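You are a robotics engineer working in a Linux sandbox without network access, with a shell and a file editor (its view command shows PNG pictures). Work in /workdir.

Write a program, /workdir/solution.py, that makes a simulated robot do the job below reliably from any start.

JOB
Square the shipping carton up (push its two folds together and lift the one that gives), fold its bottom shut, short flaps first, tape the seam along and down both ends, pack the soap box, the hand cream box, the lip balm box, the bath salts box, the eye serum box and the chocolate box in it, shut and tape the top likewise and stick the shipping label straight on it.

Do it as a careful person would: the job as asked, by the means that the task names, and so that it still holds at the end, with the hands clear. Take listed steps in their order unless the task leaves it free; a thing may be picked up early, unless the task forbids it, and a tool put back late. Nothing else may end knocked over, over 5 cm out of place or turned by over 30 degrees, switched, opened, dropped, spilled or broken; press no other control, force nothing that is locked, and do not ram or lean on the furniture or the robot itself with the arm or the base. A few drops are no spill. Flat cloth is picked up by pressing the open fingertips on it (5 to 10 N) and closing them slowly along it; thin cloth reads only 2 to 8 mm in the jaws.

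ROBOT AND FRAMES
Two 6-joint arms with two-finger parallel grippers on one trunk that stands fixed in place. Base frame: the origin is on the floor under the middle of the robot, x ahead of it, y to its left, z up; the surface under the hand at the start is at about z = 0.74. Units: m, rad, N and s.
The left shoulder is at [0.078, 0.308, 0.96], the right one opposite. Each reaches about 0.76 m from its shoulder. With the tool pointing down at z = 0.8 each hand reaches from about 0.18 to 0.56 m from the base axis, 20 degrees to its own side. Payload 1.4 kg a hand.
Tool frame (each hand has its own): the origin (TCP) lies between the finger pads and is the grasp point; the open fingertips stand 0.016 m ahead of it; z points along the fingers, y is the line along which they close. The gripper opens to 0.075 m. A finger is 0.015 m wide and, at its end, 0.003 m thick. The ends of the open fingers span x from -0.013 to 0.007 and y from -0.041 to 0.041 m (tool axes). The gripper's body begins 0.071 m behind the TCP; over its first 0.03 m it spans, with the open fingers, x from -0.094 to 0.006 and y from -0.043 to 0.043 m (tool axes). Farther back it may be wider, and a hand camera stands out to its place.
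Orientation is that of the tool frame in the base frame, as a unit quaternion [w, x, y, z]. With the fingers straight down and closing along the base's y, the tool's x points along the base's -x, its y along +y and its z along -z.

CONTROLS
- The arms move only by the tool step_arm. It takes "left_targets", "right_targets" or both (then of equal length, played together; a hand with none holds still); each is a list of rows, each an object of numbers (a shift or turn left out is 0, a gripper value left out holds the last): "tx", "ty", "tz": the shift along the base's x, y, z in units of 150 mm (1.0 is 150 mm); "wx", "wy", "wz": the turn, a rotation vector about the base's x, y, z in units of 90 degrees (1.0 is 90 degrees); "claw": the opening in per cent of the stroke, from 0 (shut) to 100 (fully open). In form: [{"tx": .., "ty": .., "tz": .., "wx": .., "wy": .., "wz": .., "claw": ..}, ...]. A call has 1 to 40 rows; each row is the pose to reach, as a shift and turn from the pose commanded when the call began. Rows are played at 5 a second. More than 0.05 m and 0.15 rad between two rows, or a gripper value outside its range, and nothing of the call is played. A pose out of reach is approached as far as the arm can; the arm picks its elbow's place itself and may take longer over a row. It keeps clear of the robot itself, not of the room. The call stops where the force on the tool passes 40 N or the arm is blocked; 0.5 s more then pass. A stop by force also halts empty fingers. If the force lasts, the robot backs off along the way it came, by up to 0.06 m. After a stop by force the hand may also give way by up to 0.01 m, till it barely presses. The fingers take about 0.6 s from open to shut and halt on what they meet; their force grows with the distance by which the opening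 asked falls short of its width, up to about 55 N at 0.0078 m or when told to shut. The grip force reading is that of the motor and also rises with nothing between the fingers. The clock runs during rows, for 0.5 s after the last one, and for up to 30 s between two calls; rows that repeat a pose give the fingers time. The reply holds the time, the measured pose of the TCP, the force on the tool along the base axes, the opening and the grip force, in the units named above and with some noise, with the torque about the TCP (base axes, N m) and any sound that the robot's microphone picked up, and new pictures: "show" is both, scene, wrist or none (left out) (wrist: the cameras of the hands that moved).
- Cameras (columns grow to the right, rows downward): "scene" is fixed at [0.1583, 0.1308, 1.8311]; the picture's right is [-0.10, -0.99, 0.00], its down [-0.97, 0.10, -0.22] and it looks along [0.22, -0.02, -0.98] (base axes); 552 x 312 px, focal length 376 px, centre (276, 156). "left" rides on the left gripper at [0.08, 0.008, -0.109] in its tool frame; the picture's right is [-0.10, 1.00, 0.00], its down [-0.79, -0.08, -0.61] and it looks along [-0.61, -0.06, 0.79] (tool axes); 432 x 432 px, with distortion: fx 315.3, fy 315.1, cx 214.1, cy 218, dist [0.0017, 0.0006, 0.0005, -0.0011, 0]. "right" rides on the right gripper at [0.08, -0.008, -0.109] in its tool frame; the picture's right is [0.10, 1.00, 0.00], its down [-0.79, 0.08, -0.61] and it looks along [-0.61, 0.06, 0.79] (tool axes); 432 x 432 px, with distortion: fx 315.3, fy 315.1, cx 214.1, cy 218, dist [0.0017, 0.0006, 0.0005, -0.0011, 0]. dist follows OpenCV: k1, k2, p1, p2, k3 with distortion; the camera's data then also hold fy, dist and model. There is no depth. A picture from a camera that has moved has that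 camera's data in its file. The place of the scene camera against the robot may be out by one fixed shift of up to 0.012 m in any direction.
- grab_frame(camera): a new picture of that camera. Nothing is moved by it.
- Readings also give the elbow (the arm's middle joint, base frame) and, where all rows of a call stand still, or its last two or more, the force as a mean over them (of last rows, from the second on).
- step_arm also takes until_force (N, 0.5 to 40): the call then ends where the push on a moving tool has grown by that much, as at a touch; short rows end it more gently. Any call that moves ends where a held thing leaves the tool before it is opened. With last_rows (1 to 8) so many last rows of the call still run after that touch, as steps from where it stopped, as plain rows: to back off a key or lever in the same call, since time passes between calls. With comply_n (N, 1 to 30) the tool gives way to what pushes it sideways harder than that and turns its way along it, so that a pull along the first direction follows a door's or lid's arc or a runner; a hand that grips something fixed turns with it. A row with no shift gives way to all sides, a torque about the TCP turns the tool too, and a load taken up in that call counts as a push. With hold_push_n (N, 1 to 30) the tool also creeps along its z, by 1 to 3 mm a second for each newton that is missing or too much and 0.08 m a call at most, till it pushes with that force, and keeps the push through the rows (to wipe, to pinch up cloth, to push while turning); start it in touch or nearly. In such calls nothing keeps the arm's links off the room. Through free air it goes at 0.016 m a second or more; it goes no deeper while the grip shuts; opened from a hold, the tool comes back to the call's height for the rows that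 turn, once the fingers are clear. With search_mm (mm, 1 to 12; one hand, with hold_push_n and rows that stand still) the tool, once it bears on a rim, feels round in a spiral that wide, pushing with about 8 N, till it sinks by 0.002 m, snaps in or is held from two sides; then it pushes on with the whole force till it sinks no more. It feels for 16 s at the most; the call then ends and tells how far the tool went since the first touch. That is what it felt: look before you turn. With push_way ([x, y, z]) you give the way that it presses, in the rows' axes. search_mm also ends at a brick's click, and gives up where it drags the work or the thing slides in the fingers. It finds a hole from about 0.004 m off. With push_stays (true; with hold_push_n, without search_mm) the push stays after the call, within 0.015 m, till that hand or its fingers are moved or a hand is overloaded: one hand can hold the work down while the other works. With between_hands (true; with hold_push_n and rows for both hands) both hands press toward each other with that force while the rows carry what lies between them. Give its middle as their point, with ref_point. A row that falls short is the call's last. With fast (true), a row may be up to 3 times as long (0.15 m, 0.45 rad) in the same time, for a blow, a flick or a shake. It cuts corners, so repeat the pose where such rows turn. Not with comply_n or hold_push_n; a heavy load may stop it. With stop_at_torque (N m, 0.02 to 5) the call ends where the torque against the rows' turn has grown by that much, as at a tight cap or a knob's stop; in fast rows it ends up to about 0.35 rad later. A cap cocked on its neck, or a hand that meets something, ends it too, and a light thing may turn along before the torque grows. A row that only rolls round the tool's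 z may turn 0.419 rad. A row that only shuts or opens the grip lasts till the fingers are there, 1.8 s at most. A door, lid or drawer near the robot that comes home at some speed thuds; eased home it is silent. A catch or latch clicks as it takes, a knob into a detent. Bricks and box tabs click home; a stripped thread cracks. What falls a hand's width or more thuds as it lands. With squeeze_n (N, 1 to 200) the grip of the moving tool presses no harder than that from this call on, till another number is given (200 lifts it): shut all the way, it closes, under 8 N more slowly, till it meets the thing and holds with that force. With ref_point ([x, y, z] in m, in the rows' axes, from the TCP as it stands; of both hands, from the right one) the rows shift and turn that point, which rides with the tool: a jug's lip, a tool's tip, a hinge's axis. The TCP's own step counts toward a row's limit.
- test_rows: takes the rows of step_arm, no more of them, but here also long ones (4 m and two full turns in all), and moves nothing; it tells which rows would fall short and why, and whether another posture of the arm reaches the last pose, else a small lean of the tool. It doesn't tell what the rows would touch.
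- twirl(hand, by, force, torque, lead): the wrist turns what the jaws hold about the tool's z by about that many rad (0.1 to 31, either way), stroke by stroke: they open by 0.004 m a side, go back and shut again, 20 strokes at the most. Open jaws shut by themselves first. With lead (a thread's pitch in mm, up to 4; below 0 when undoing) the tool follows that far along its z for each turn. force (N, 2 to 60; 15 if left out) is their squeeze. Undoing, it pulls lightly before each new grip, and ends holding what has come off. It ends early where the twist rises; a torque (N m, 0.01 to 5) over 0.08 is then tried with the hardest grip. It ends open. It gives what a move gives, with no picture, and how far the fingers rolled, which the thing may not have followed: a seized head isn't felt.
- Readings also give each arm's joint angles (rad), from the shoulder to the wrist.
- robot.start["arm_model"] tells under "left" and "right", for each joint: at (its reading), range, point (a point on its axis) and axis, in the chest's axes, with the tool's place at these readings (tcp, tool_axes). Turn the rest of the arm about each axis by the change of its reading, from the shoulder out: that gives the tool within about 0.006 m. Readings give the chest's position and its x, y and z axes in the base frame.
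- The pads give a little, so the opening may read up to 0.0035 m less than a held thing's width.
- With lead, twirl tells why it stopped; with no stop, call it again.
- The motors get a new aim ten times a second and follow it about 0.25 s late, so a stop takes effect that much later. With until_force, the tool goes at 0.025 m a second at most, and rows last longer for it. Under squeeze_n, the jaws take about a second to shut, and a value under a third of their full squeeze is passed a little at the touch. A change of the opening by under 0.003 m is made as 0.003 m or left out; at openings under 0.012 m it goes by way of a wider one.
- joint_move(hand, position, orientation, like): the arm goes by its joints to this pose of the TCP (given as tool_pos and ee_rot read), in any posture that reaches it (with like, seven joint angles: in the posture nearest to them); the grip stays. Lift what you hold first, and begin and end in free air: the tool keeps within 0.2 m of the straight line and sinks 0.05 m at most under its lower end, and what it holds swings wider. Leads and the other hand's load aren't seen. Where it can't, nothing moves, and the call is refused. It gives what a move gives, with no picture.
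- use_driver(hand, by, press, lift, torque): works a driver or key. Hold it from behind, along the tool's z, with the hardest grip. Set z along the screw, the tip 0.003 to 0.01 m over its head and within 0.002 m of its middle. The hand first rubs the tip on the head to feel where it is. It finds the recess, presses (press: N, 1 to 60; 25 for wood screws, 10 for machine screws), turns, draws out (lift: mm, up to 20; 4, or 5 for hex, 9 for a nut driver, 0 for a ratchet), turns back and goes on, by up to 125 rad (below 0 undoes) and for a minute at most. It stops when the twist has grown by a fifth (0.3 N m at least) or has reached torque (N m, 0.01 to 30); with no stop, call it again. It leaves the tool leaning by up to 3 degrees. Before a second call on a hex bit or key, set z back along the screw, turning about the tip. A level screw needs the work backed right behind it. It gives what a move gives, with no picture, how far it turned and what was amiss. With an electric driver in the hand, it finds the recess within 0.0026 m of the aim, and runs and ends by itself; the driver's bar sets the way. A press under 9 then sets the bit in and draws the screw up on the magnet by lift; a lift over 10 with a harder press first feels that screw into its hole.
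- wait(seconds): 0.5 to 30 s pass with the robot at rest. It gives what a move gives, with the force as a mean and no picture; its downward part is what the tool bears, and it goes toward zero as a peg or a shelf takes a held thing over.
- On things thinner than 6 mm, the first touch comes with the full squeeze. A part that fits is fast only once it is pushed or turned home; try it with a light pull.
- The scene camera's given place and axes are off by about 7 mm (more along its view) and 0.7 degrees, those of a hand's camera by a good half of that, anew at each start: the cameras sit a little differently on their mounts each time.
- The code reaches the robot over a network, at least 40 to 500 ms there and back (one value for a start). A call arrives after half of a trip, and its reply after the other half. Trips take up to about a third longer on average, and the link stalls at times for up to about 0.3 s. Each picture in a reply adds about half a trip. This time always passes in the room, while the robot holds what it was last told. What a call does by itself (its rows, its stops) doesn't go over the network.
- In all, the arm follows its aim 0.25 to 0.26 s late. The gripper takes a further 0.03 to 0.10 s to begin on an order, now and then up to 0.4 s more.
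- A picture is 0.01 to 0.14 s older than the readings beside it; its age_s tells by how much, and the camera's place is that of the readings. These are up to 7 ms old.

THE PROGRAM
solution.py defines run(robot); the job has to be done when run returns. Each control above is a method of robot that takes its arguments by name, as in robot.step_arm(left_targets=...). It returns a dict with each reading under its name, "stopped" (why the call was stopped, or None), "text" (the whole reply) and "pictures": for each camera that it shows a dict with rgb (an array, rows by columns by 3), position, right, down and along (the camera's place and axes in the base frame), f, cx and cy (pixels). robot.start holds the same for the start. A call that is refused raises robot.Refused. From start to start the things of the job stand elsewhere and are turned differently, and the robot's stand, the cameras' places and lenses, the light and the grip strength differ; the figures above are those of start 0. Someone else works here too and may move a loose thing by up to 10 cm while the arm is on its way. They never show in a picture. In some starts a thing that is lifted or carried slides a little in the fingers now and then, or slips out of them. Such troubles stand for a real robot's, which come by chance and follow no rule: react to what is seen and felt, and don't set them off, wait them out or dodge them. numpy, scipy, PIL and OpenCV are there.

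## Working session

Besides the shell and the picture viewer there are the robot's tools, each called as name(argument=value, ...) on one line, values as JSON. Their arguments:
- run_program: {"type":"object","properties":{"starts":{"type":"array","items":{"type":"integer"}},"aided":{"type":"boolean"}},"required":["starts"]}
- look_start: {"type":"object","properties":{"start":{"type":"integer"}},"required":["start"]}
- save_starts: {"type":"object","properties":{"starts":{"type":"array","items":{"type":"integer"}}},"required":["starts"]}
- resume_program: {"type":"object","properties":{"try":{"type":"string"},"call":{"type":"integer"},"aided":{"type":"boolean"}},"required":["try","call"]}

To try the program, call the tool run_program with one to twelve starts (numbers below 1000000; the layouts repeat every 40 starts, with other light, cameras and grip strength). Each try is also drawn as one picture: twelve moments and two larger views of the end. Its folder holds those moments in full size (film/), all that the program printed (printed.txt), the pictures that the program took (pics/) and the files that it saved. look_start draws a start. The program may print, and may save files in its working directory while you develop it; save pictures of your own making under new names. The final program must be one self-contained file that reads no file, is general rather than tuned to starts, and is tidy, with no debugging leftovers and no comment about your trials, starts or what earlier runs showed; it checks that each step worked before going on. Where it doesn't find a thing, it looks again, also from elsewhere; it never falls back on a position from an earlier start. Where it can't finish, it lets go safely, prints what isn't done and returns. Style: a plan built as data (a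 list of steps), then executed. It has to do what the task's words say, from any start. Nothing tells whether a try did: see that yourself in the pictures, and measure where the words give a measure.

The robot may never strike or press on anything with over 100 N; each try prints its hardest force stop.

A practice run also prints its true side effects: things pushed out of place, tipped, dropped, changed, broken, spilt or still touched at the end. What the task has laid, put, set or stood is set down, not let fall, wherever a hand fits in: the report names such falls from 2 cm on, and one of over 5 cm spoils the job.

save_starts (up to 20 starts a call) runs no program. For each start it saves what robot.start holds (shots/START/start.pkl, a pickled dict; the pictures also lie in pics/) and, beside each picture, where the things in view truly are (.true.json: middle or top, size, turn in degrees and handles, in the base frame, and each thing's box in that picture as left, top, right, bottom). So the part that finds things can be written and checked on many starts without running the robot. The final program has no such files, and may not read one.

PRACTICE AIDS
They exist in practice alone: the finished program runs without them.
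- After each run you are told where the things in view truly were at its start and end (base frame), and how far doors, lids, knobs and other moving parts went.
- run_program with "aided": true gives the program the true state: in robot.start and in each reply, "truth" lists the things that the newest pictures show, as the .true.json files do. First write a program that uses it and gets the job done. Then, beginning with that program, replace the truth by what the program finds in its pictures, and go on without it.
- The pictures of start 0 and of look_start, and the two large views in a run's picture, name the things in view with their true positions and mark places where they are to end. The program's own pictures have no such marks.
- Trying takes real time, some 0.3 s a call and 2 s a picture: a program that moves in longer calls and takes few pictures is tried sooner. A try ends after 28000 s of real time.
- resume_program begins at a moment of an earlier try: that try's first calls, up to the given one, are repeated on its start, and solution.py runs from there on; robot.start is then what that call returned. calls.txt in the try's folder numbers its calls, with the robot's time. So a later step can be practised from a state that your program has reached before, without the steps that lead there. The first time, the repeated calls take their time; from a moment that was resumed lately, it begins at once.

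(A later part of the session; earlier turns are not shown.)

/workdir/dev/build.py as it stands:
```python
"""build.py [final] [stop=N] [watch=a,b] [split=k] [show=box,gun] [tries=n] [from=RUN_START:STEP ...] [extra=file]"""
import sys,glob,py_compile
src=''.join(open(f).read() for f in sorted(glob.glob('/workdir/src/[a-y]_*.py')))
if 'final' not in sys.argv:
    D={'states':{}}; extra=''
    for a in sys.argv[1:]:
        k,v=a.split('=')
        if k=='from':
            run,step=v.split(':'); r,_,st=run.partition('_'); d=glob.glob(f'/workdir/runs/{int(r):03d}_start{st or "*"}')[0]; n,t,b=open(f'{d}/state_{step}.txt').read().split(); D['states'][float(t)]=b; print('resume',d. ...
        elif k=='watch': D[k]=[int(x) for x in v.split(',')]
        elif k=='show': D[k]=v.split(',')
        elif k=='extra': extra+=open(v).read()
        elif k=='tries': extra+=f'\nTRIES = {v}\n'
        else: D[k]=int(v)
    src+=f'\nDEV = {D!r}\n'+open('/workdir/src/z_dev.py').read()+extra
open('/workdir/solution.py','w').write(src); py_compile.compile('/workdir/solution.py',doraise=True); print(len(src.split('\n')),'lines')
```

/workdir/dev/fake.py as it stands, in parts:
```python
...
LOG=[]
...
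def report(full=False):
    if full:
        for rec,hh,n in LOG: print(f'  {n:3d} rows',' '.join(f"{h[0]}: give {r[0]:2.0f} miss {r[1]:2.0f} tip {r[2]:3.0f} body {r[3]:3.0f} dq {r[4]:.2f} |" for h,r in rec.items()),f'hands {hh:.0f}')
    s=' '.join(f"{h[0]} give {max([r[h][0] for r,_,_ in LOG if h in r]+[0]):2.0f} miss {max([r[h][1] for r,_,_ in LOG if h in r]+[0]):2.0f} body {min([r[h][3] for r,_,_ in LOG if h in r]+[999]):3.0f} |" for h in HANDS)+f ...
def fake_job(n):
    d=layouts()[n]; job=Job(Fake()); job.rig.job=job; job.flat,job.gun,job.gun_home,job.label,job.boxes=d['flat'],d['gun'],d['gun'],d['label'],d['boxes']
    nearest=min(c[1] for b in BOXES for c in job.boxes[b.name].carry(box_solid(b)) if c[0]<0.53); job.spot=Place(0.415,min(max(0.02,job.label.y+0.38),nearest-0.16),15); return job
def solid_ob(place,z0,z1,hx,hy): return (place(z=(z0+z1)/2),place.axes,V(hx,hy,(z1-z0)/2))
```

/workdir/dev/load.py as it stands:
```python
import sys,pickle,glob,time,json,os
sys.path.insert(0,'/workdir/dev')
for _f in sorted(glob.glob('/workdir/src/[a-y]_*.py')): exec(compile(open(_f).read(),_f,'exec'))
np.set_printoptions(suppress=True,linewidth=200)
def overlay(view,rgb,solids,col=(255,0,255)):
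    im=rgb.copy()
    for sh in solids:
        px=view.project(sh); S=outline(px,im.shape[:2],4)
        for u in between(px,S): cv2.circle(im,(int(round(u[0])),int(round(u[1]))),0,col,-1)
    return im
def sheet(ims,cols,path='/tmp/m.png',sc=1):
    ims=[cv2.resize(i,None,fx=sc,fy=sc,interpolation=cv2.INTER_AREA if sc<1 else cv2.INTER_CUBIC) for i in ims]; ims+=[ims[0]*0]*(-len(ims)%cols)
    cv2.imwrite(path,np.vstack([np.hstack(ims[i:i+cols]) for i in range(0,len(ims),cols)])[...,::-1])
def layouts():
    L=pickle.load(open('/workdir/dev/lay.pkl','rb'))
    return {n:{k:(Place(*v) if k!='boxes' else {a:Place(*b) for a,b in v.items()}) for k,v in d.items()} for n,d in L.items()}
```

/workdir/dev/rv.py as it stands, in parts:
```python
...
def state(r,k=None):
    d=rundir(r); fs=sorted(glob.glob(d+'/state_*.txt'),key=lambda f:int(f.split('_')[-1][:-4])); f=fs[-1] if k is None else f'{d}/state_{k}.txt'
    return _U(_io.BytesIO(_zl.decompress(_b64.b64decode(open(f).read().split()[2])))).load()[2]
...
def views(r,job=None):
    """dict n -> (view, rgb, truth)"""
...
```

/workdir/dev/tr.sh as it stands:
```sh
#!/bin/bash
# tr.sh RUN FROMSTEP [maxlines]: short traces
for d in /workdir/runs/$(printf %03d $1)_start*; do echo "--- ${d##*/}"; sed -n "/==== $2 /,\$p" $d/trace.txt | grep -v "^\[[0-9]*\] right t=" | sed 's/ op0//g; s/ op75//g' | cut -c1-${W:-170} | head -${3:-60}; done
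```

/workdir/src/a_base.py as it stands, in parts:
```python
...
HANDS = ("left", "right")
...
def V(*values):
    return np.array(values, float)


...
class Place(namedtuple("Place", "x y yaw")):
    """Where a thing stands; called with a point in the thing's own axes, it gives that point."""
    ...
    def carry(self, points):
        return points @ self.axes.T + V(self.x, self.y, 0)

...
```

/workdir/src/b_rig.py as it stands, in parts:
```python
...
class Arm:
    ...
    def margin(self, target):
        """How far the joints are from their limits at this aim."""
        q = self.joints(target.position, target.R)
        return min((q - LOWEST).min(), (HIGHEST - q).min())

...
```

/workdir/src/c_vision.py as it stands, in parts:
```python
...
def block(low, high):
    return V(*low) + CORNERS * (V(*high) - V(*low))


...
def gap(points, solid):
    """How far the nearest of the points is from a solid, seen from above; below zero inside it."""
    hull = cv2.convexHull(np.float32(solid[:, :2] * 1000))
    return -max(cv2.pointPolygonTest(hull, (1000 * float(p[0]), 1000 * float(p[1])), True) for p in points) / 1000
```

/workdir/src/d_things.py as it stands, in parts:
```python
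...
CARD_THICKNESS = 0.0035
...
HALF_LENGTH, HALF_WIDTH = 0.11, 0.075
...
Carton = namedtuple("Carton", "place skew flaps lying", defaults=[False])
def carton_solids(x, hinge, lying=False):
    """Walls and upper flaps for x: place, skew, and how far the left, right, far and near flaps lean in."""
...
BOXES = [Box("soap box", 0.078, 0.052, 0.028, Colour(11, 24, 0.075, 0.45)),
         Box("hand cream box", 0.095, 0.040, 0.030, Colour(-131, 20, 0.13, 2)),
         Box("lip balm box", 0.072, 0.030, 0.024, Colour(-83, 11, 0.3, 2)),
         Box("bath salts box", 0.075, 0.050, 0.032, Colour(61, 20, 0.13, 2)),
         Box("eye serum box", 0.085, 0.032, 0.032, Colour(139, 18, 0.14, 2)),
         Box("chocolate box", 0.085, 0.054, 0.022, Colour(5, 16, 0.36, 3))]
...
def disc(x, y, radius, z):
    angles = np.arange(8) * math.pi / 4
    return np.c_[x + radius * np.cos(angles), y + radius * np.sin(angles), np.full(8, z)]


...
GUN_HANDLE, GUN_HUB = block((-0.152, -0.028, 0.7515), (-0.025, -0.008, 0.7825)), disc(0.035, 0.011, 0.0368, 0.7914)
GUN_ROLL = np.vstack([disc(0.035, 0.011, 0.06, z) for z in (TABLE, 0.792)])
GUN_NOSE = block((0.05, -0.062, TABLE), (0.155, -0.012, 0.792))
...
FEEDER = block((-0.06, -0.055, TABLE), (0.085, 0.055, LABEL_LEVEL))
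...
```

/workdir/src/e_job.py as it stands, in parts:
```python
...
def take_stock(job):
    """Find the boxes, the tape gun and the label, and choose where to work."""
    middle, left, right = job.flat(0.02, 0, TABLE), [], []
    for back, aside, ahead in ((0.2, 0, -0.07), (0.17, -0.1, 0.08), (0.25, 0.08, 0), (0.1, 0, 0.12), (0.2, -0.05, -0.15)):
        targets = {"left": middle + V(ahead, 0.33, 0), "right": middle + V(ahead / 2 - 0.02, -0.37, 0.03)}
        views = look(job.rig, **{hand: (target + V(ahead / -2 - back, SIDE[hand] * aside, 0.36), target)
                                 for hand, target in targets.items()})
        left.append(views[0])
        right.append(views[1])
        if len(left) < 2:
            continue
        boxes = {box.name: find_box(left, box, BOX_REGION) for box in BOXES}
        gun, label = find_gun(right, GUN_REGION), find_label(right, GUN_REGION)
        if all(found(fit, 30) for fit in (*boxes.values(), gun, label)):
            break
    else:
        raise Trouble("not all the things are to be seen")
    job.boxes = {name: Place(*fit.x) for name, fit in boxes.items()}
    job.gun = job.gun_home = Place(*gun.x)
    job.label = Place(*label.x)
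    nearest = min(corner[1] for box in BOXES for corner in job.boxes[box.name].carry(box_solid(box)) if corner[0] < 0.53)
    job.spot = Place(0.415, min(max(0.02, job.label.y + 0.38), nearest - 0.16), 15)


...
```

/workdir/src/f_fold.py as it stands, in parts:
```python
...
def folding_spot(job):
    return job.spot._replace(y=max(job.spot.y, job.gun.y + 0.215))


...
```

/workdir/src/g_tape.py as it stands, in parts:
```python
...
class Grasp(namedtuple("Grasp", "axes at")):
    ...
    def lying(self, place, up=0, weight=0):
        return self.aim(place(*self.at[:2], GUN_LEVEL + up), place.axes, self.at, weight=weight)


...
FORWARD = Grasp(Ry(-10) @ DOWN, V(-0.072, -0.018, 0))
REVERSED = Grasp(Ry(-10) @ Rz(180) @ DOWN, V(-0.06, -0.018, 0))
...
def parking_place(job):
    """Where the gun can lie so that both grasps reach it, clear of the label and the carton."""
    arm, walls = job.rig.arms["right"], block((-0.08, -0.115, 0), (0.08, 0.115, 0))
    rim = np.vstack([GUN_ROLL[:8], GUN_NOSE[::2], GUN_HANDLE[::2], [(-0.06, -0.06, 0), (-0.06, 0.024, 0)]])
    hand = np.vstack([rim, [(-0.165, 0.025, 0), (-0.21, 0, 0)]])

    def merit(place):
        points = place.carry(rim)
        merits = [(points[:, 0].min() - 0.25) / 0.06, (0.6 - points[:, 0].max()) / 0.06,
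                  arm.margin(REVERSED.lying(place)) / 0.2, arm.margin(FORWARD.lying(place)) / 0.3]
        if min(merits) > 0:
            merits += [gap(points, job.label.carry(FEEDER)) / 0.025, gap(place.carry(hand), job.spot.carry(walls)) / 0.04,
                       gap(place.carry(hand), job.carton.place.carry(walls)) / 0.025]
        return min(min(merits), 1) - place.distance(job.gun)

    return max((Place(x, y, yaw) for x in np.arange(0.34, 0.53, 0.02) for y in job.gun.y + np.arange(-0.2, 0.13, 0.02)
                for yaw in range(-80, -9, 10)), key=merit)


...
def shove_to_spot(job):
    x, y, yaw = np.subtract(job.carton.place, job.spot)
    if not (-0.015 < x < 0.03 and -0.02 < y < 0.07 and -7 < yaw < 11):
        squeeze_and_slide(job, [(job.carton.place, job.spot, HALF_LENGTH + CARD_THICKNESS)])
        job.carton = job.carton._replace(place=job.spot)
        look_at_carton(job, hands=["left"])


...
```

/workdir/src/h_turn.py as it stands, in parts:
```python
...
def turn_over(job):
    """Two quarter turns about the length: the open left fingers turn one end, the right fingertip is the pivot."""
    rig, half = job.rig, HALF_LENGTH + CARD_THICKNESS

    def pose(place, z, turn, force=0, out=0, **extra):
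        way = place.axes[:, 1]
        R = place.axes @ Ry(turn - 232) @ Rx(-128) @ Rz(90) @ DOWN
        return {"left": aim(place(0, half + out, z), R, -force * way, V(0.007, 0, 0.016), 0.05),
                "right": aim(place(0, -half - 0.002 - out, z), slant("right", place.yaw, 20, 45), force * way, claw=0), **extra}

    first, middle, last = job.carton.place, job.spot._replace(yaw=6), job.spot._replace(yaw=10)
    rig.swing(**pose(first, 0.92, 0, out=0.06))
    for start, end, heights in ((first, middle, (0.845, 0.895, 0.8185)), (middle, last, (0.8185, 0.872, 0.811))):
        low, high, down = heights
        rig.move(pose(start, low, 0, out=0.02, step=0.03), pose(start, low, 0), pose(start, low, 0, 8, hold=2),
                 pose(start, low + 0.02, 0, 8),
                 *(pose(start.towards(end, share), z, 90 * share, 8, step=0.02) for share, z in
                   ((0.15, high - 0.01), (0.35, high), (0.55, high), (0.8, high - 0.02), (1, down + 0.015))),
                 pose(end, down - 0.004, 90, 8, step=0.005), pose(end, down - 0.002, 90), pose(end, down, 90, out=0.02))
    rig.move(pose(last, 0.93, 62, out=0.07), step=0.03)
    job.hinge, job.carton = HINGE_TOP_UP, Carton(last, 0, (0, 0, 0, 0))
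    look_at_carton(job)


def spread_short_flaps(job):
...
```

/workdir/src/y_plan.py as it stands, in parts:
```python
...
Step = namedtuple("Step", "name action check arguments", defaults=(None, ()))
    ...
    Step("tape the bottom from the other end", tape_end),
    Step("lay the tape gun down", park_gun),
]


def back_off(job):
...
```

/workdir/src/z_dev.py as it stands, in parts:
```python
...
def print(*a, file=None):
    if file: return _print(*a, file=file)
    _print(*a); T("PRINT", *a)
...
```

```bash
cd /workdir; python3 - <<'E'
p='src/e_job.py'; s=open(p).read()
s=s.replace("job.spot = Place(0.415, min(max(0.02, job.label.y + 0.38), nearest - 0.16), 15)","job.spot = Place(0.415, min(0.095, nearest - 0.175), 15)")
open(p,'w').write(s)
p='dev/fake.py'; s=open(p).read()
s=s.replace("min(max(0.02,job.label.y+0.38),nearest-0.16)","min(0.095,nearest-0.175)")
s+='''def all_obst(job,carton=True):
    ob=[solid_ob(Place(*job.label(0.012)[:2],job.label.yaw),0.74,0.815,0.07,0.05)]+[solid_ob(job.boxes[b.name],0.74,0.74+b.height,b.length/2,b.width/2) for b in BOXES if b.name in job.boxes]
    if job.grasp is None: ob+=[solid_ob(Place(*job.gun(0.035,0.011)[:2],0),0.74,0.792,0.05,0.05),solid_ob(Place(*job.gun(0,-0.018)[:2],job.gun.yaw),0.74,0.783,0.153,0.012)]
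    job.rig.obst=ob+([solid_ob(job.carton.place,0.74,job.hinge,0.078,0.113)] if carton else [])
'''
open(p,'w').write(s)
p='src/g_tape.py'; s=open(p).read()
s=s.replace("hand = np.vstack([rim, [(-0.165, 0.025, 0), (-0.21, 0, 0)]])","hand = np.vstack([rim, disc(-0.132, -0.018, 0.075, 0)])")
s=s.replace('''    return max((Place(x, y, yaw) for x in np.arange(0.34, 0.53, 0.02) for y in job.gun.y + np.arange(-0.2, 0.13, 0.02)
                for yaw in range(-80, -9, 10)), key=merit)
''','''    best = Place(0.43, job.gun.y - 0.02, -50)
    for steps, counts in (((0.02, 0.02, 10), (5, 8, 4)), ((0.007, 0.007, 4), (2, 2, 2))):
        best = max((Place(*(best + V(*steps) * k)) for k in itertools.product(*(range(-n, n + 1) for n in counts))), key=merit)
    return best
''')
s=s.replace("(0.6 - points[:, 0].max()) / 0.06,","(0.6 - points[:, 0].max()) / 0.04,").replace("(points[:, 0].min() - 0.25) / 0.06","(points[:, 0].min() - 0.26) / 0.05")
s=s.replace("if not (-0.015 < x < 0.03 and -0.02 < y < 0.07 and -7 < yaw < 11):","if not (-0.015 < x < 0.03 and abs(y) < 0.03 and -7 < yaw < 11):")
open(p,'w').write(s)
p='src/y_plan.py'; s=open(p).read()
s=s.replace('''park_gun),
''','''park_gun),
    Step("turn the carton over", turn_over),
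    Step("spread the short top flaps", spread_short_flaps, short_flaps_spread),
''')
open(p,'w').write(s)
p='src/h_turn.py'; s=open(p).read()
s=s.replace('''    rig, half = job.rig, HALF_LENGTH + CARD_THICKNESS
''','''    look_at_carton(job)
    rig, half = job.rig, HALF_LENGTH + CARD_THICKNESS
''')
open(p,'w').write(s)
E
cat > /tmp/a.py <<'E'
exec(open('/workdir/dev/fake.py').read())
look_at_carton=lambda *a,**k:None
for n in range(40):
    job=fake_job(n); job.carton=Carton(folding_spot(job),0,(85,85,50,50)); t=time.time(); P=parking_place(job); a=job.rig.arms['right']
    walls=block((-0.08, -0.115, 0), (0.08, 0.115, 0)); pts=P.carry(np.vstack([GUN_ROLL,GUN_NOSE,GUN_HANDLE])); h=P.carry(disc(-0.132, -0.018, 0.075, 0))
    m=[a.margin(FORWARD.lying(P)),a.margin(REVERSED.lying(P))]; g=[gap(pts,job.label.carry(FEEDER)),gap(np.vstack([pts,h]),job.spot.carry(walls))]
    job.gun=P; job.carton=job.carton._replace(place=job.spot); all_obst(job,False); turn_over(job); tip=[min(r[h][2] for r,_,_ in LOG) for h in HANDS]; rp=report()
    if min(m)<0.15 or min(g)<0.022 or n<3: print(n,'P',np.round(P,2),'m',np.round(m,2),'gap',np.round(g,3),'x',pts[:,0].min().round(2),pts[:,0].max().round(2),round(job.spot.y,2),rp,np.round(tip))
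E
python3 /tmp/a.py | sed 's/  */ /g'
```

```text
0 P [ 0.46 -0.18 -36. ] m [1.01 0.11] gap [0.016 0.024] x 0.32 0.57 0.1 l give 1 miss 0 body 34 | r give 0 miss 0 body 47 | hands 218 [50. 63.]
1 P [ 0.42 -0.27 -54. ] m [0.89 0.29] gap [0.034 0.042] x 0.31 0.51 0.07 l give 0 miss 0 body 29 | r give 0 miss 0 body 57 | hands 218 [50. 63.]
2 P [ 0.48 -0.27 -50. ] m [0.98 0.13] gap [0.022 0.025] x 0.36 0.57 0.04 l give 0 miss 0 body 34 | r give 0 miss 0 body 62 | hands 218 [50. 63.]
5 P [ 0.43 -0.15 -30. ] m [1.04 0.1 ] gap [0.044 0.022] x 0.28 0.56 0.1 l give 1 miss 0 body 28 | r give 0 miss 0 body 42 | hands 218 [50. 58.]
8 P [ 0.43 -0.14 -30. ] m [1.02 0.13] gap [0.039 0.02 ] x 0.28 0.56 0.1 l give 1 miss 0 body 30 | r give 0 miss 0 body 41 | hands 218 [50. 49.]
10 P [ 0.36 -0.54 -90. ] m [0.98 0.1 ] gap [0.198 0.02 ] x 0.3 0.43 -0.21 l give 0 miss 0 body 34 | r give 9 miss 0 body 57 | hands 218 [50. 63.]
13 P [ 0.46 -0.19 -40. ] m [0.98 0.17] gap [0.018 0.03 ] x 0.32 0.57 0.1 l give 1 miss 0 body 30 | r give 0 miss 0 body 51 | hands 218 [50. 63.]
14 P [ 0.48 -0.23 -54. ] m [0.84 0.31] gap [0.02 0.032] x 0.37 0.57 0.1 l give 1 miss 0 body 32 | r give 0 miss 0 body 64 | hands 218 [50. 63.]
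15 P [ 0.48 -0.37 -66. ] m [0.95 0.19] gap [0.022 0.031] x 0.4 0.56 -0.02 l give 0 miss 0 body 24 | r give 0 miss 0 body 54 | hands 218 [50. 63.]
17 P [ 0.38 -0.38 -80. ] m [0.74 0.47] gap [0.022 0.036] x 0.32 0.45 -0.02 l give 0 miss 0 body 30 | r give 0 miss 0 body 57 | hands 218 [50. 63.]
22 P [ 0.46 -0.2 -40. ] m [1. 0.15] gap [0.018 0.033] x 0.32 0.57 0.1 l give 1 miss 0 body 34 | r give 0 miss 0 body 55 | hands 218 [50. 63.]
28 P [ 0.48 -0.25 -62. ] m [0.73 0.42] gap [0.021 0.038] x 0.39 0.57 0.1 l give 1 miss 0 body 34 | r give 0 miss 0 body 58 | hands 218 [50. 63.]
29 P [ 0.48 -0.21 -46. ] m [0.94 0.2 ] gap [0.017 0.021] x 0.35 0.58 0.1 l give 1 miss 0 body 28 | r give 0 miss 0 body 60 | hands 218 [50. 63.]
31 P [ 0.48 -0.28 -50. ] m [0.99 0.09] gap [0.013 0.02 ] x 0.36 0.57 0.03 l give 0 miss 0 body 32 | r give 0 miss 0 body 61 | hands 218 [46. 63.]
32 P [ 0.43 -0.12 -26. ] m [1.02 0.09] gap [0.019 0.018] x 0.28 0.56 0.1 l give 1 miss 0 body 30 | r give 0 miss 0 body 30 | hands 218 [50. 30.]
34 P [ 0.48 -0.35 -64. ] m [0.95 0.19] gap [0.018 0.029] x 0.39 0.57 -0.01 l give 0 miss 0 body 34 | r give 0 miss 0 body 55 | hands 218 [50. 63.]
38 P [ 0.46 -0.18 -36. ] m [0.99 0.11] gap [0.01 0.02] x 0.32 0.58 0.1 l give 1 miss 0 body 28 | r give 0 miss 0 body 47 | hands 218 [50. 63.]
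39 P [ 0.48 -0.29 -54. ] m [0.97 0.15] gap [0.02 0.053] x 0.37 0.57 0.06 l give 0 miss 0 body 27 | r give 0 miss 0 body 66 | hands 218 [49. 63.]
```

```bash
cd /workdir; python3 dev/build.py tries=1 show=gun
```

```text
1505 lines
```

run_program(starts=[13,34], aided=true)

```text
start 13: the program ran to its end; ended at 379 s after 131 calls; force stops 0; side effects: none; picture: runs/076_start13/film.png
truly, at the start (base frame, m): shipping carton middle [0.485, 0.11, 0.742], turned -90.0 degrees; soap box middle [0.39, 0.31, 0.754], turned -86.0 degrees; shipping carton inside top [0.443, 0.11, 0.818], turned -90.0 degrees; hand cream box middle [0.39, 0.405, 0.755], turned -95.0 degrees; lip balm box middle [0.512, 0.31, 0.752], turned -93.0 degrees; bath salts box middle [0.512, 0.405, 0.756], turned -84.0 degrees; eye serum box middle [0.634, 0.31, 0.756], turned -88.0 degrees; chocolate box middle [0.634, 0.405, 0.751], turned -94.0 degrees; shipping label middle [0.47, -0.41, 0.815], turned -90.0 degrees; shipping carton back bottom flap middle [0.399, -0.04, 0.751], turned to 0.0 degrees (shut 90.0, open 0.0); shipping carton front bottom flap middle [0.399, 0.11, 0.742], turned to 0.0 degrees (shut 90.0, open 0.0); shipping carton left bottom flap middle [0.403, 0.145, 0.748], turned to 0.0 degrees (shut 90.0, open 0.0); shipping carton back wall middle [0.485, -0.04, 0.751], turned to 178.0 degrees (shut 90.0, open 0.0); shipping carton left wall middle [0.485, 0.145, 0.748], turned to 2.0 degrees (shut 90.0, open 0.0); shipping carton back top flap middle [0.571, -0.04, 0.751], turned to 0.0 degrees (shut 90.0, open 0.0); shipping carton front top flap middle [0.571, 0.11, 0.742], turned to 0.0 degrees (shut 90.0, open 0.0)
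truly, at the end (base frame, m): shipping carton middle [0.34, 0.075, 0.79], turned 100.0 degrees; shipping carton inside top [0.415, 0.088, 0.748], turned 100.0 degrees; hand cream box middle [0.39, 0.405, 0.755], turned -95.0 degrees; lip balm box middle [0.512, 0.31, 0.752], turned -93.0 degrees; bath salts box middle [0.512, 0.405, 0.756], turned -84.0 degrees; eye serum box middle [0.634, 0.31, 0.756], turned -88.0 degrees; chocolate box middle [0.634, 0.405, 0.751], turned -94.0 degrees; shipping label middle [0.47, -0.41, 0.815], turned -90.0 degrees; shipping carton front top flap middle [0.34, 0.075, 0.876], turned to 1.1 degrees (shut 90.0, open 0.0); shipping carton right top flap middle [0.396, 0.197, 0.872], turned to -0.0 degrees (shut 90.0, open 0.0); shipping carton left top flap middle [0.435, -0.023, 0.872], turned to -0.0 degrees (shut 90.0, open 0.0); shipping carton right wall middle [0.396, 0.197, 0.79], turned to 90.9 degrees (shut 90.0, open 0.0); shipping carton left wall middle [0.435, -0.023, 0.79], turned to 90.9 degrees (shut 90.0, open 0.0); shipping carton back top flap middle [0.492, 0.099, 0.876], turned to -0.9 degrees (shut 90.0, open 0.0); shipping carton front bottom flap middle [0.377, 0.081, 0.742], turned to 90.3 degrees (shut 90.0, open 0.0); shipping carton right bottom flap middle [0.402, 0.159, 0.746], turned to 90.0 degrees (shut 90.0, open 0.0)
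truly, parts that move: shipping carton back bottom flap turns from 90 (shut) to 0 (open) degrees: 0 at the start, -19.8 to 90.3 on the way, 90.2 at the end; shipping carton front bottom flap turns from 90 (shut) to 0 (open) degrees: 0 at the start, -1.1 to 90.3 on the way, 90.3 at the end; shipping carton left bottom flap turns from 90 (shut) to 0 (open) degrees: 0 at the start, 0 to 137.9 on the way, 90 at the end; shipping carton back wall turns from 90 (shut) to 0 (open) degrees: 178 at the start, 45 to 178 on the way, 89.1 at the end; shipping carton left wall turns from 90 (shut) to 0 (open) degrees: 2 at the start, 2 to 135 on the way, 90.9 at the end; shipping carton back top flap turns from 90 (shut) to 0 (open) degrees: 0 at the start, -3.2 to 0.5 on the way, -0.9 at the end; shipping carton front top flap turns from 90 (shut) to 0 (open) degrees: 0 at the start, -0.2 to 5.3 on the way, 1.1 at the end; shipping carton right bottom flap turns from 90 (shut) to 0 (open) degrees: -0 at the start, -0 to 139.8 on the way, 90 at the end
turn the carton over: the carton does not stand as it should
FAILED 14 turn the carton over

start 34: the program ran to its end; ended at 178 s after 57 calls; force stops 0; side effects: order box is still touched; order box back bottom is still touched; picture: runs/076_start34/film.png
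truly, at the start (base frame, m): shipping carton middle [0.354, 0.054, 0.742], turned -76.0 degrees; soap box middle [0.316, 0.227, 0.754], turned -87.0 degrees; shipping carton inside top [0.313, 0.044, 0.818], turned -76.0 degrees; hand cream box middle [0.276, 0.3, 0.755], turned -86.0 degrees; lip balm box middle [0.457, 0.24, 0.752], turned -99.0 degrees; bath salts box middle [0.423, 0.326, 0.756], turned -105.0 degrees; eye serum box middle [0.536, 0.172, 0.756], turned -99.0 degrees; chocolate box middle [0.568, 0.31, 0.751], turned -122.0 degrees; shipping label middle [0.392, -0.525, 0.815], turned -76.0 degrees; shipping carton front bottom flap middle [0.271, 0.033, 0.742], turned to 0.0 degrees (shut 90.0, open 0.0); shipping carton back bottom flap middle [0.306, -0.112, 0.751], turned to 0.0 degrees (shut 90.0, open 0.0); shipping carton left bottom flap middle [0.266, 0.068, 0.748], turned to 0.0 degrees (shut 90.0, open 0.0); shipping carton back wall middle [0.39, -0.092, 0.751], turned to 178.0 degrees (shut 90.0, open 0.0); shipping carton left wall middle [0.346, 0.088, 0.748], turned to 2.0 degrees (shut 90.0, open 0.0); shipping carton left top flap middle [0.426, 0.107, 0.748], turned to 0.0 degrees (shut 90.0, open 0.0); shipping carton front top flap middle [0.438, 0.074, 0.742], turned to 0.0 degrees (shut 90.0, open 0.0)
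truly, at the end (base frame, m): shipping carton middle [0.328, -0.015, 0.864], turned -71.0 degrees; soap box middle [0.316, 0.233, 0.754], turned -89.0 degrees; shipping carton inside top [0.4, 0.01, 0.906], turned -71.0 degrees; hand cream box middle [0.276, 0.3, 0.755], turned -86.0 degrees; bath salts box middle [0.423, 0.326, 0.756], turned -105.0 degrees; chocolate box middle [0.568, 0.31, 0.751], turned -122.0 degrees; shipping label middle [0.392, -0.525, 0.815], turned -76.0 degrees; shipping carton back bottom flap middle [0.445, 0.03, 0.938], turned to 47.7 degrees (shut 90.0, open 0.0); shipping carton front bottom flap middle [0.356, -0.006, 0.936], turned to 50.9 degrees (shut 90.0, open 0.0); shipping carton right bottom flap middle [0.423, -0.058, 0.909], turned to 88.4 degrees (shut 90.0, open 0.0); shipping carton back wall middle [0.471, 0.039, 0.864], turned to 88.4 degrees (shut 90.0, open 0.0); shipping carton left bottom flap middle [0.376, 0.082, 0.909], turned to 88.2 degrees (shut 90.0, open 0.0); shipping carton front top flap middle [0.329, -0.015, 0.778], turned to 2.0 degrees (shut 90.0, open 0.0); shipping carton right wall middle [0.437, -0.094, 0.864], turned to 91.6 degrees (shut 90.0, open 0.0); shipping carton left wall middle [0.363, 0.118, 0.864], turned to 91.6 degrees (shut 90.0, open 0.0); shipping carton back top flap middle [0.472, 0.04, 0.778], turned to -0.5 degrees (shut 90.0, open 0.0)
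truly, parts that move: shipping carton front bottom flap turns from 90 (shut) to 0 (open) degrees: 0 at the start, -1.5 to 90.3 on the way, 50.9 at the end; shipping carton back bottom flap turns from 90 (shut) to 0 (open) degrees: 0 at the start, -20.1 to 47.7 on the way, 47.7 at the end; shipping carton left bottom flap turns from 90 (shut) to 0 (open) degrees: 0 at the start, 0 to 140.2 on the way, 88.2 at the end; shipping carton back wall turns from 90 (shut) to 0 (open) degrees: 178 at the start, 45 to 178 on the way, 88.4 at the end; shipping carton left wall turns from 90 (shut) to 0 (open) degrees: 2 at the start, 2 to 135 on the way, 91.6 at the end; shipping carton left top flap turns from 90 (shut) to 0 (open) degrees: 0 at the start, 0 to 0 on the way, 0 at the end; shipping carton front top flap turns from 90 (shut) to 0 (open) degrees: 0 at the start, 0 to 2 on the way, 2 at the end; shipping carton right bottom flap turns from 90 (shut) to 0 (open) degrees: -0 at the start, -0 to 139.4 on the way, 88.4 at the end
fold the long bottom flaps: the move was stopped: stopped in row 13 (left hand): the arm was blocked (hand on something outside); the commanded pose is now the measured one
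FAILED 5 fold the long bottom flaps
```

```bash
cd /workdir; W=150 dev/tr.sh 76 5 9 | sed 's/ Bb.*//'; tail -22 runs/076_start13/trace.txt | cut -c1-150 | sed 's/ op0//g; s/ Bb.*//'; grep NOTE runs/076_start*/trace.txt | grep -v "rip\|snap"; cat > /tmp/a.py <<'E'
exec(open('/workdir/dev/rv.py').read())
job=state('76_13'); vs=views('76_13',job); ks=list(vs)[-6:]
x=V(0.415,0.088,10,0,0,0,0,0)
sheet([overlay(vs[k],vs[k].rgb,[carton_solids(x,0.84)],(0,255,0)) for k in ks],3)
E
python3 /tmp/a.py
```

```text
--- 076_start13
==== 5 fold the long bottom flaps
[51] t=142 | l [0.467 0.291 1.019] e[-2 -1 -1] r1 F[-3 -2 -2] | r [ 0.354 -0.09   1.02 ] e[-0  1  0] r0 F[1 1 2] 
[52] t=147 | l [0.482 0.121 0.972] e[3 2 2] r1 F[-1  0  0] | r [0.382 0.09  0.915] e[-3 -4 -9] r2 F[-1 -1  8] 
[54] t=158 | l [0.493 0.112 0.99 ] e[ 3  0 -1] r0 F[1 0 0] | r [0.33  0.079 0.894] e[-1 -0  2] r0 F[-2 -2 -1] 
[55] t=161 | l [0.424 0.103 0.914] e[-8  7 -5] r3 F[-4  3 14] | r [0.331 0.081 0.894] e[-1  1  2] r0 F[ 1  2 -0] 
[57] t=170 | l [0.461 0.221 1.022] e[ 0 -3 -6] r0 F[ 1 -0 -1] | r [0.303 0.073 0.989] e[ 1  1 -3] r0 F[-0 -0 -1] 
[58] t=176 | l [0.276 0.213 1.113] e[ 2 -0 -0] r0 F[-1  2 -2] | r [ 0.258 -0.023  1.095] e[-1  1 -2] r0 F[ 0 -2 -1] 
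[59] left t=176 C[0.339, 0.082, 0.864] y-70 t90 in[0.411, 0.109, 0.906]
    fit [ 0.407  0.11  20.302  4.005 90.28  85.226 51.042 53.051] share 0.86 n 295
--- 076_start34
==== 5 fold the long bottom flaps
[53] t=158 | l [0.473 0.186 1.019] e[-3 -0 -1] r1 F[-1 -0 -0] | r [ 0.351 -0.193  1.021] e[-1  0  1] r1 F[2 0 2] 
[54] t=163 | l [0.483 0.013 0.97 ] e[ 1 -0  1] r1 F[-2  0 -1] | r [ 0.382 -0.012  0.914] e[-5 -2 -9] r2 F[-0 -1  9] 
[56] t=174 | l [0.493 0.005 0.988] e[ 1  0 -3] r1 F[ 2 -1  0] | r [ 0.331 -0.025  0.892] e[-2 -1  0] r0 F[-2 -1  0] 
[57] NOTE ['stopped in row 13 (left hand): the arm was blocked (hand on something outside); the commanded pose is now the measured one']
[57] t=178 | l [ 0.465 -0.008  0.936] e[30  1 17] r9 F[2 0 1] | r [ 0.328 -0.021  0.894] e[-6  2  2] r1 F[ 0 -0 -0] stopped in row 13 (left hand): the
PRINT fold the long bottom flaps: the move was stopped: stopped in row 13 (left hand): the arm was blocked (hand on something outside); the commanded 
PRINT FAILED 5 fold the long bottom flaps
[118] t=344 | l [0.384 0.276 0.922] e[ 1 -2  2] r0 F[ 1 -0  0] op50 | r [ 0.447 -0.065  0.924] e[-0  0  4] r1 F[-1 -0  1] 
[119] t=351 | l [0.402 0.227 0.82 ] e[ 1 -1  2] r0 F[-6 -2  1] op50 | r [ 0.429 -0.038  0.816] e[-0  2 -2] r0 F[ 3  1 -0] 
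[121] t=362 | l [0.392 0.226 0.811] e[ 0 -0  0] r0 F[-2 -0  0] op50 | r [ 0.44  -0.038  0.807] e[ 1  1 -4] r1 F[-1 -1  0] 
[122] t=363 | l [0.384 0.272 0.928] e[ 1 -4 -2] r0 F[3 1 1] op50 | r [ 0.446 -0.085  0.925] e[-1  2 -5] r1 F[-1  0 -1] 
[123] t=370 | l [0.278 0.208 1.041] e[ 1 -0  0] r0 F[ 2 -0  2] op75 | r [ 0.262 -0.031  1.026] e[-1 -1 -1] r0 F[0 2 1] op74 
[124] left t=370 C[0.34, 0.075, 0.79] y100 t90 in[0.415, 0.088, 0.748] Bt-0.9 Fb90.3 Ft1.1 Lt-0 Lw90.9 Rt-0 Rw90.9
[125] right t=370 C[0.34, 0.075, 0.79] y100 t90 in[0.415, 0.088, 0.748] Bt-0.9 Fb90.3 Ft1.1 Lt-0 Lw90.9 Rt-0 Rw90.9
    fit [ 0.414  0.093  9.676 -0.581  4.842  1.341  2.989  0.962] share 0.59 n 211
    fit [ 0.414  0.093  9.676 -0.581  4.842  1.341  2.989  0.962] share 0.59 n 211
[126] t=373 | l [0.377 0.255 1.004] e[-1  0  0] r1 F[2 0 1] op75 | r [ 0.338 -0.048  1.006] e[-1  0  1] r1 F[-2 -1 -1] op74 
[127] left t=373 C[0.34, 0.075, 0.79] y100 t90 in[0.415, 0.088, 0.748] Bt-0.9 Ft1.1 Lt-0 Lw90.9 Rb90 Rt-0 Rw90.9
[128] right t=373 C[0.34, 0.075, 0.79] y100 t90 in[0.415, 0.088, 0.748] Bt-0.9 Ft1.1 Lb90 Lt-0 Lw90.9 Rb90 Rt-0 Rw90.9
    fit [ 0.415  0.088  9.799 -2.009  1.542  4.655  3.303 -0.385] share 0.54 n 417
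    fit [ 0.415  0.088  9.799 -2.009  1.542  4.655  3.303 -0.385] share 0.54 n 417
[129] NOTE ['left hand out of reach, approached as far as the arm can: row 22 (row 22: the arm would meet the other arm; short by 0.004 m and 0.087 ra
[129] t=379 | l [0.262 0.191 1.001] e[ 43  27 -31] r69 F[1 0 1] op75 | r [ 0.284 -0.011  1.002] e[ 65 -35 -30] r43 F[1 0 2] op74 
[130] left t=379 C[0.34, 0.075, 0.79] y100 t90 in[0.415, 0.088, 0.748] Bt-0.9 Fb90.3 Ft1.1 Lb90 Lt-0 Lw90.9 Rb90 Rt-0 Rw90.9
[131] right t=379 C[0.34, 0.075, 0.79] y100 t90 in[0.415, 0.088, 0.748] Bt-0.9 Fb90.3 Ft1.1 Lt-0 Lw90.9 Rb90 Rt-0 Rw90.9
    fit [ 0.415  0.088 10.083 -1.602  0.843  4.987  2.39   0.36 ] share 0.52 n 580
    fit [ 0.415  0.088 10.083 -1.602  0.843  4.987  2.39   0.36 ] share 0.52 n 580
PRINT turn the carton over: the carton does not stand as it should
PRINT FAILED 14 turn the carton over
runs/076_start13/trace.txt:[129] NOTE ['left hand out of reach, approached as far as the arm can: row 22 (row 22: the arm would meet the other arm; short by 0.004 m and 0.087 rad)']
runs/076_start34/trace.txt:[57] NOTE ['stopped in row 13 (left hand): the arm was blocked (hand on something outside); the commanded pose is now the measured one']
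```

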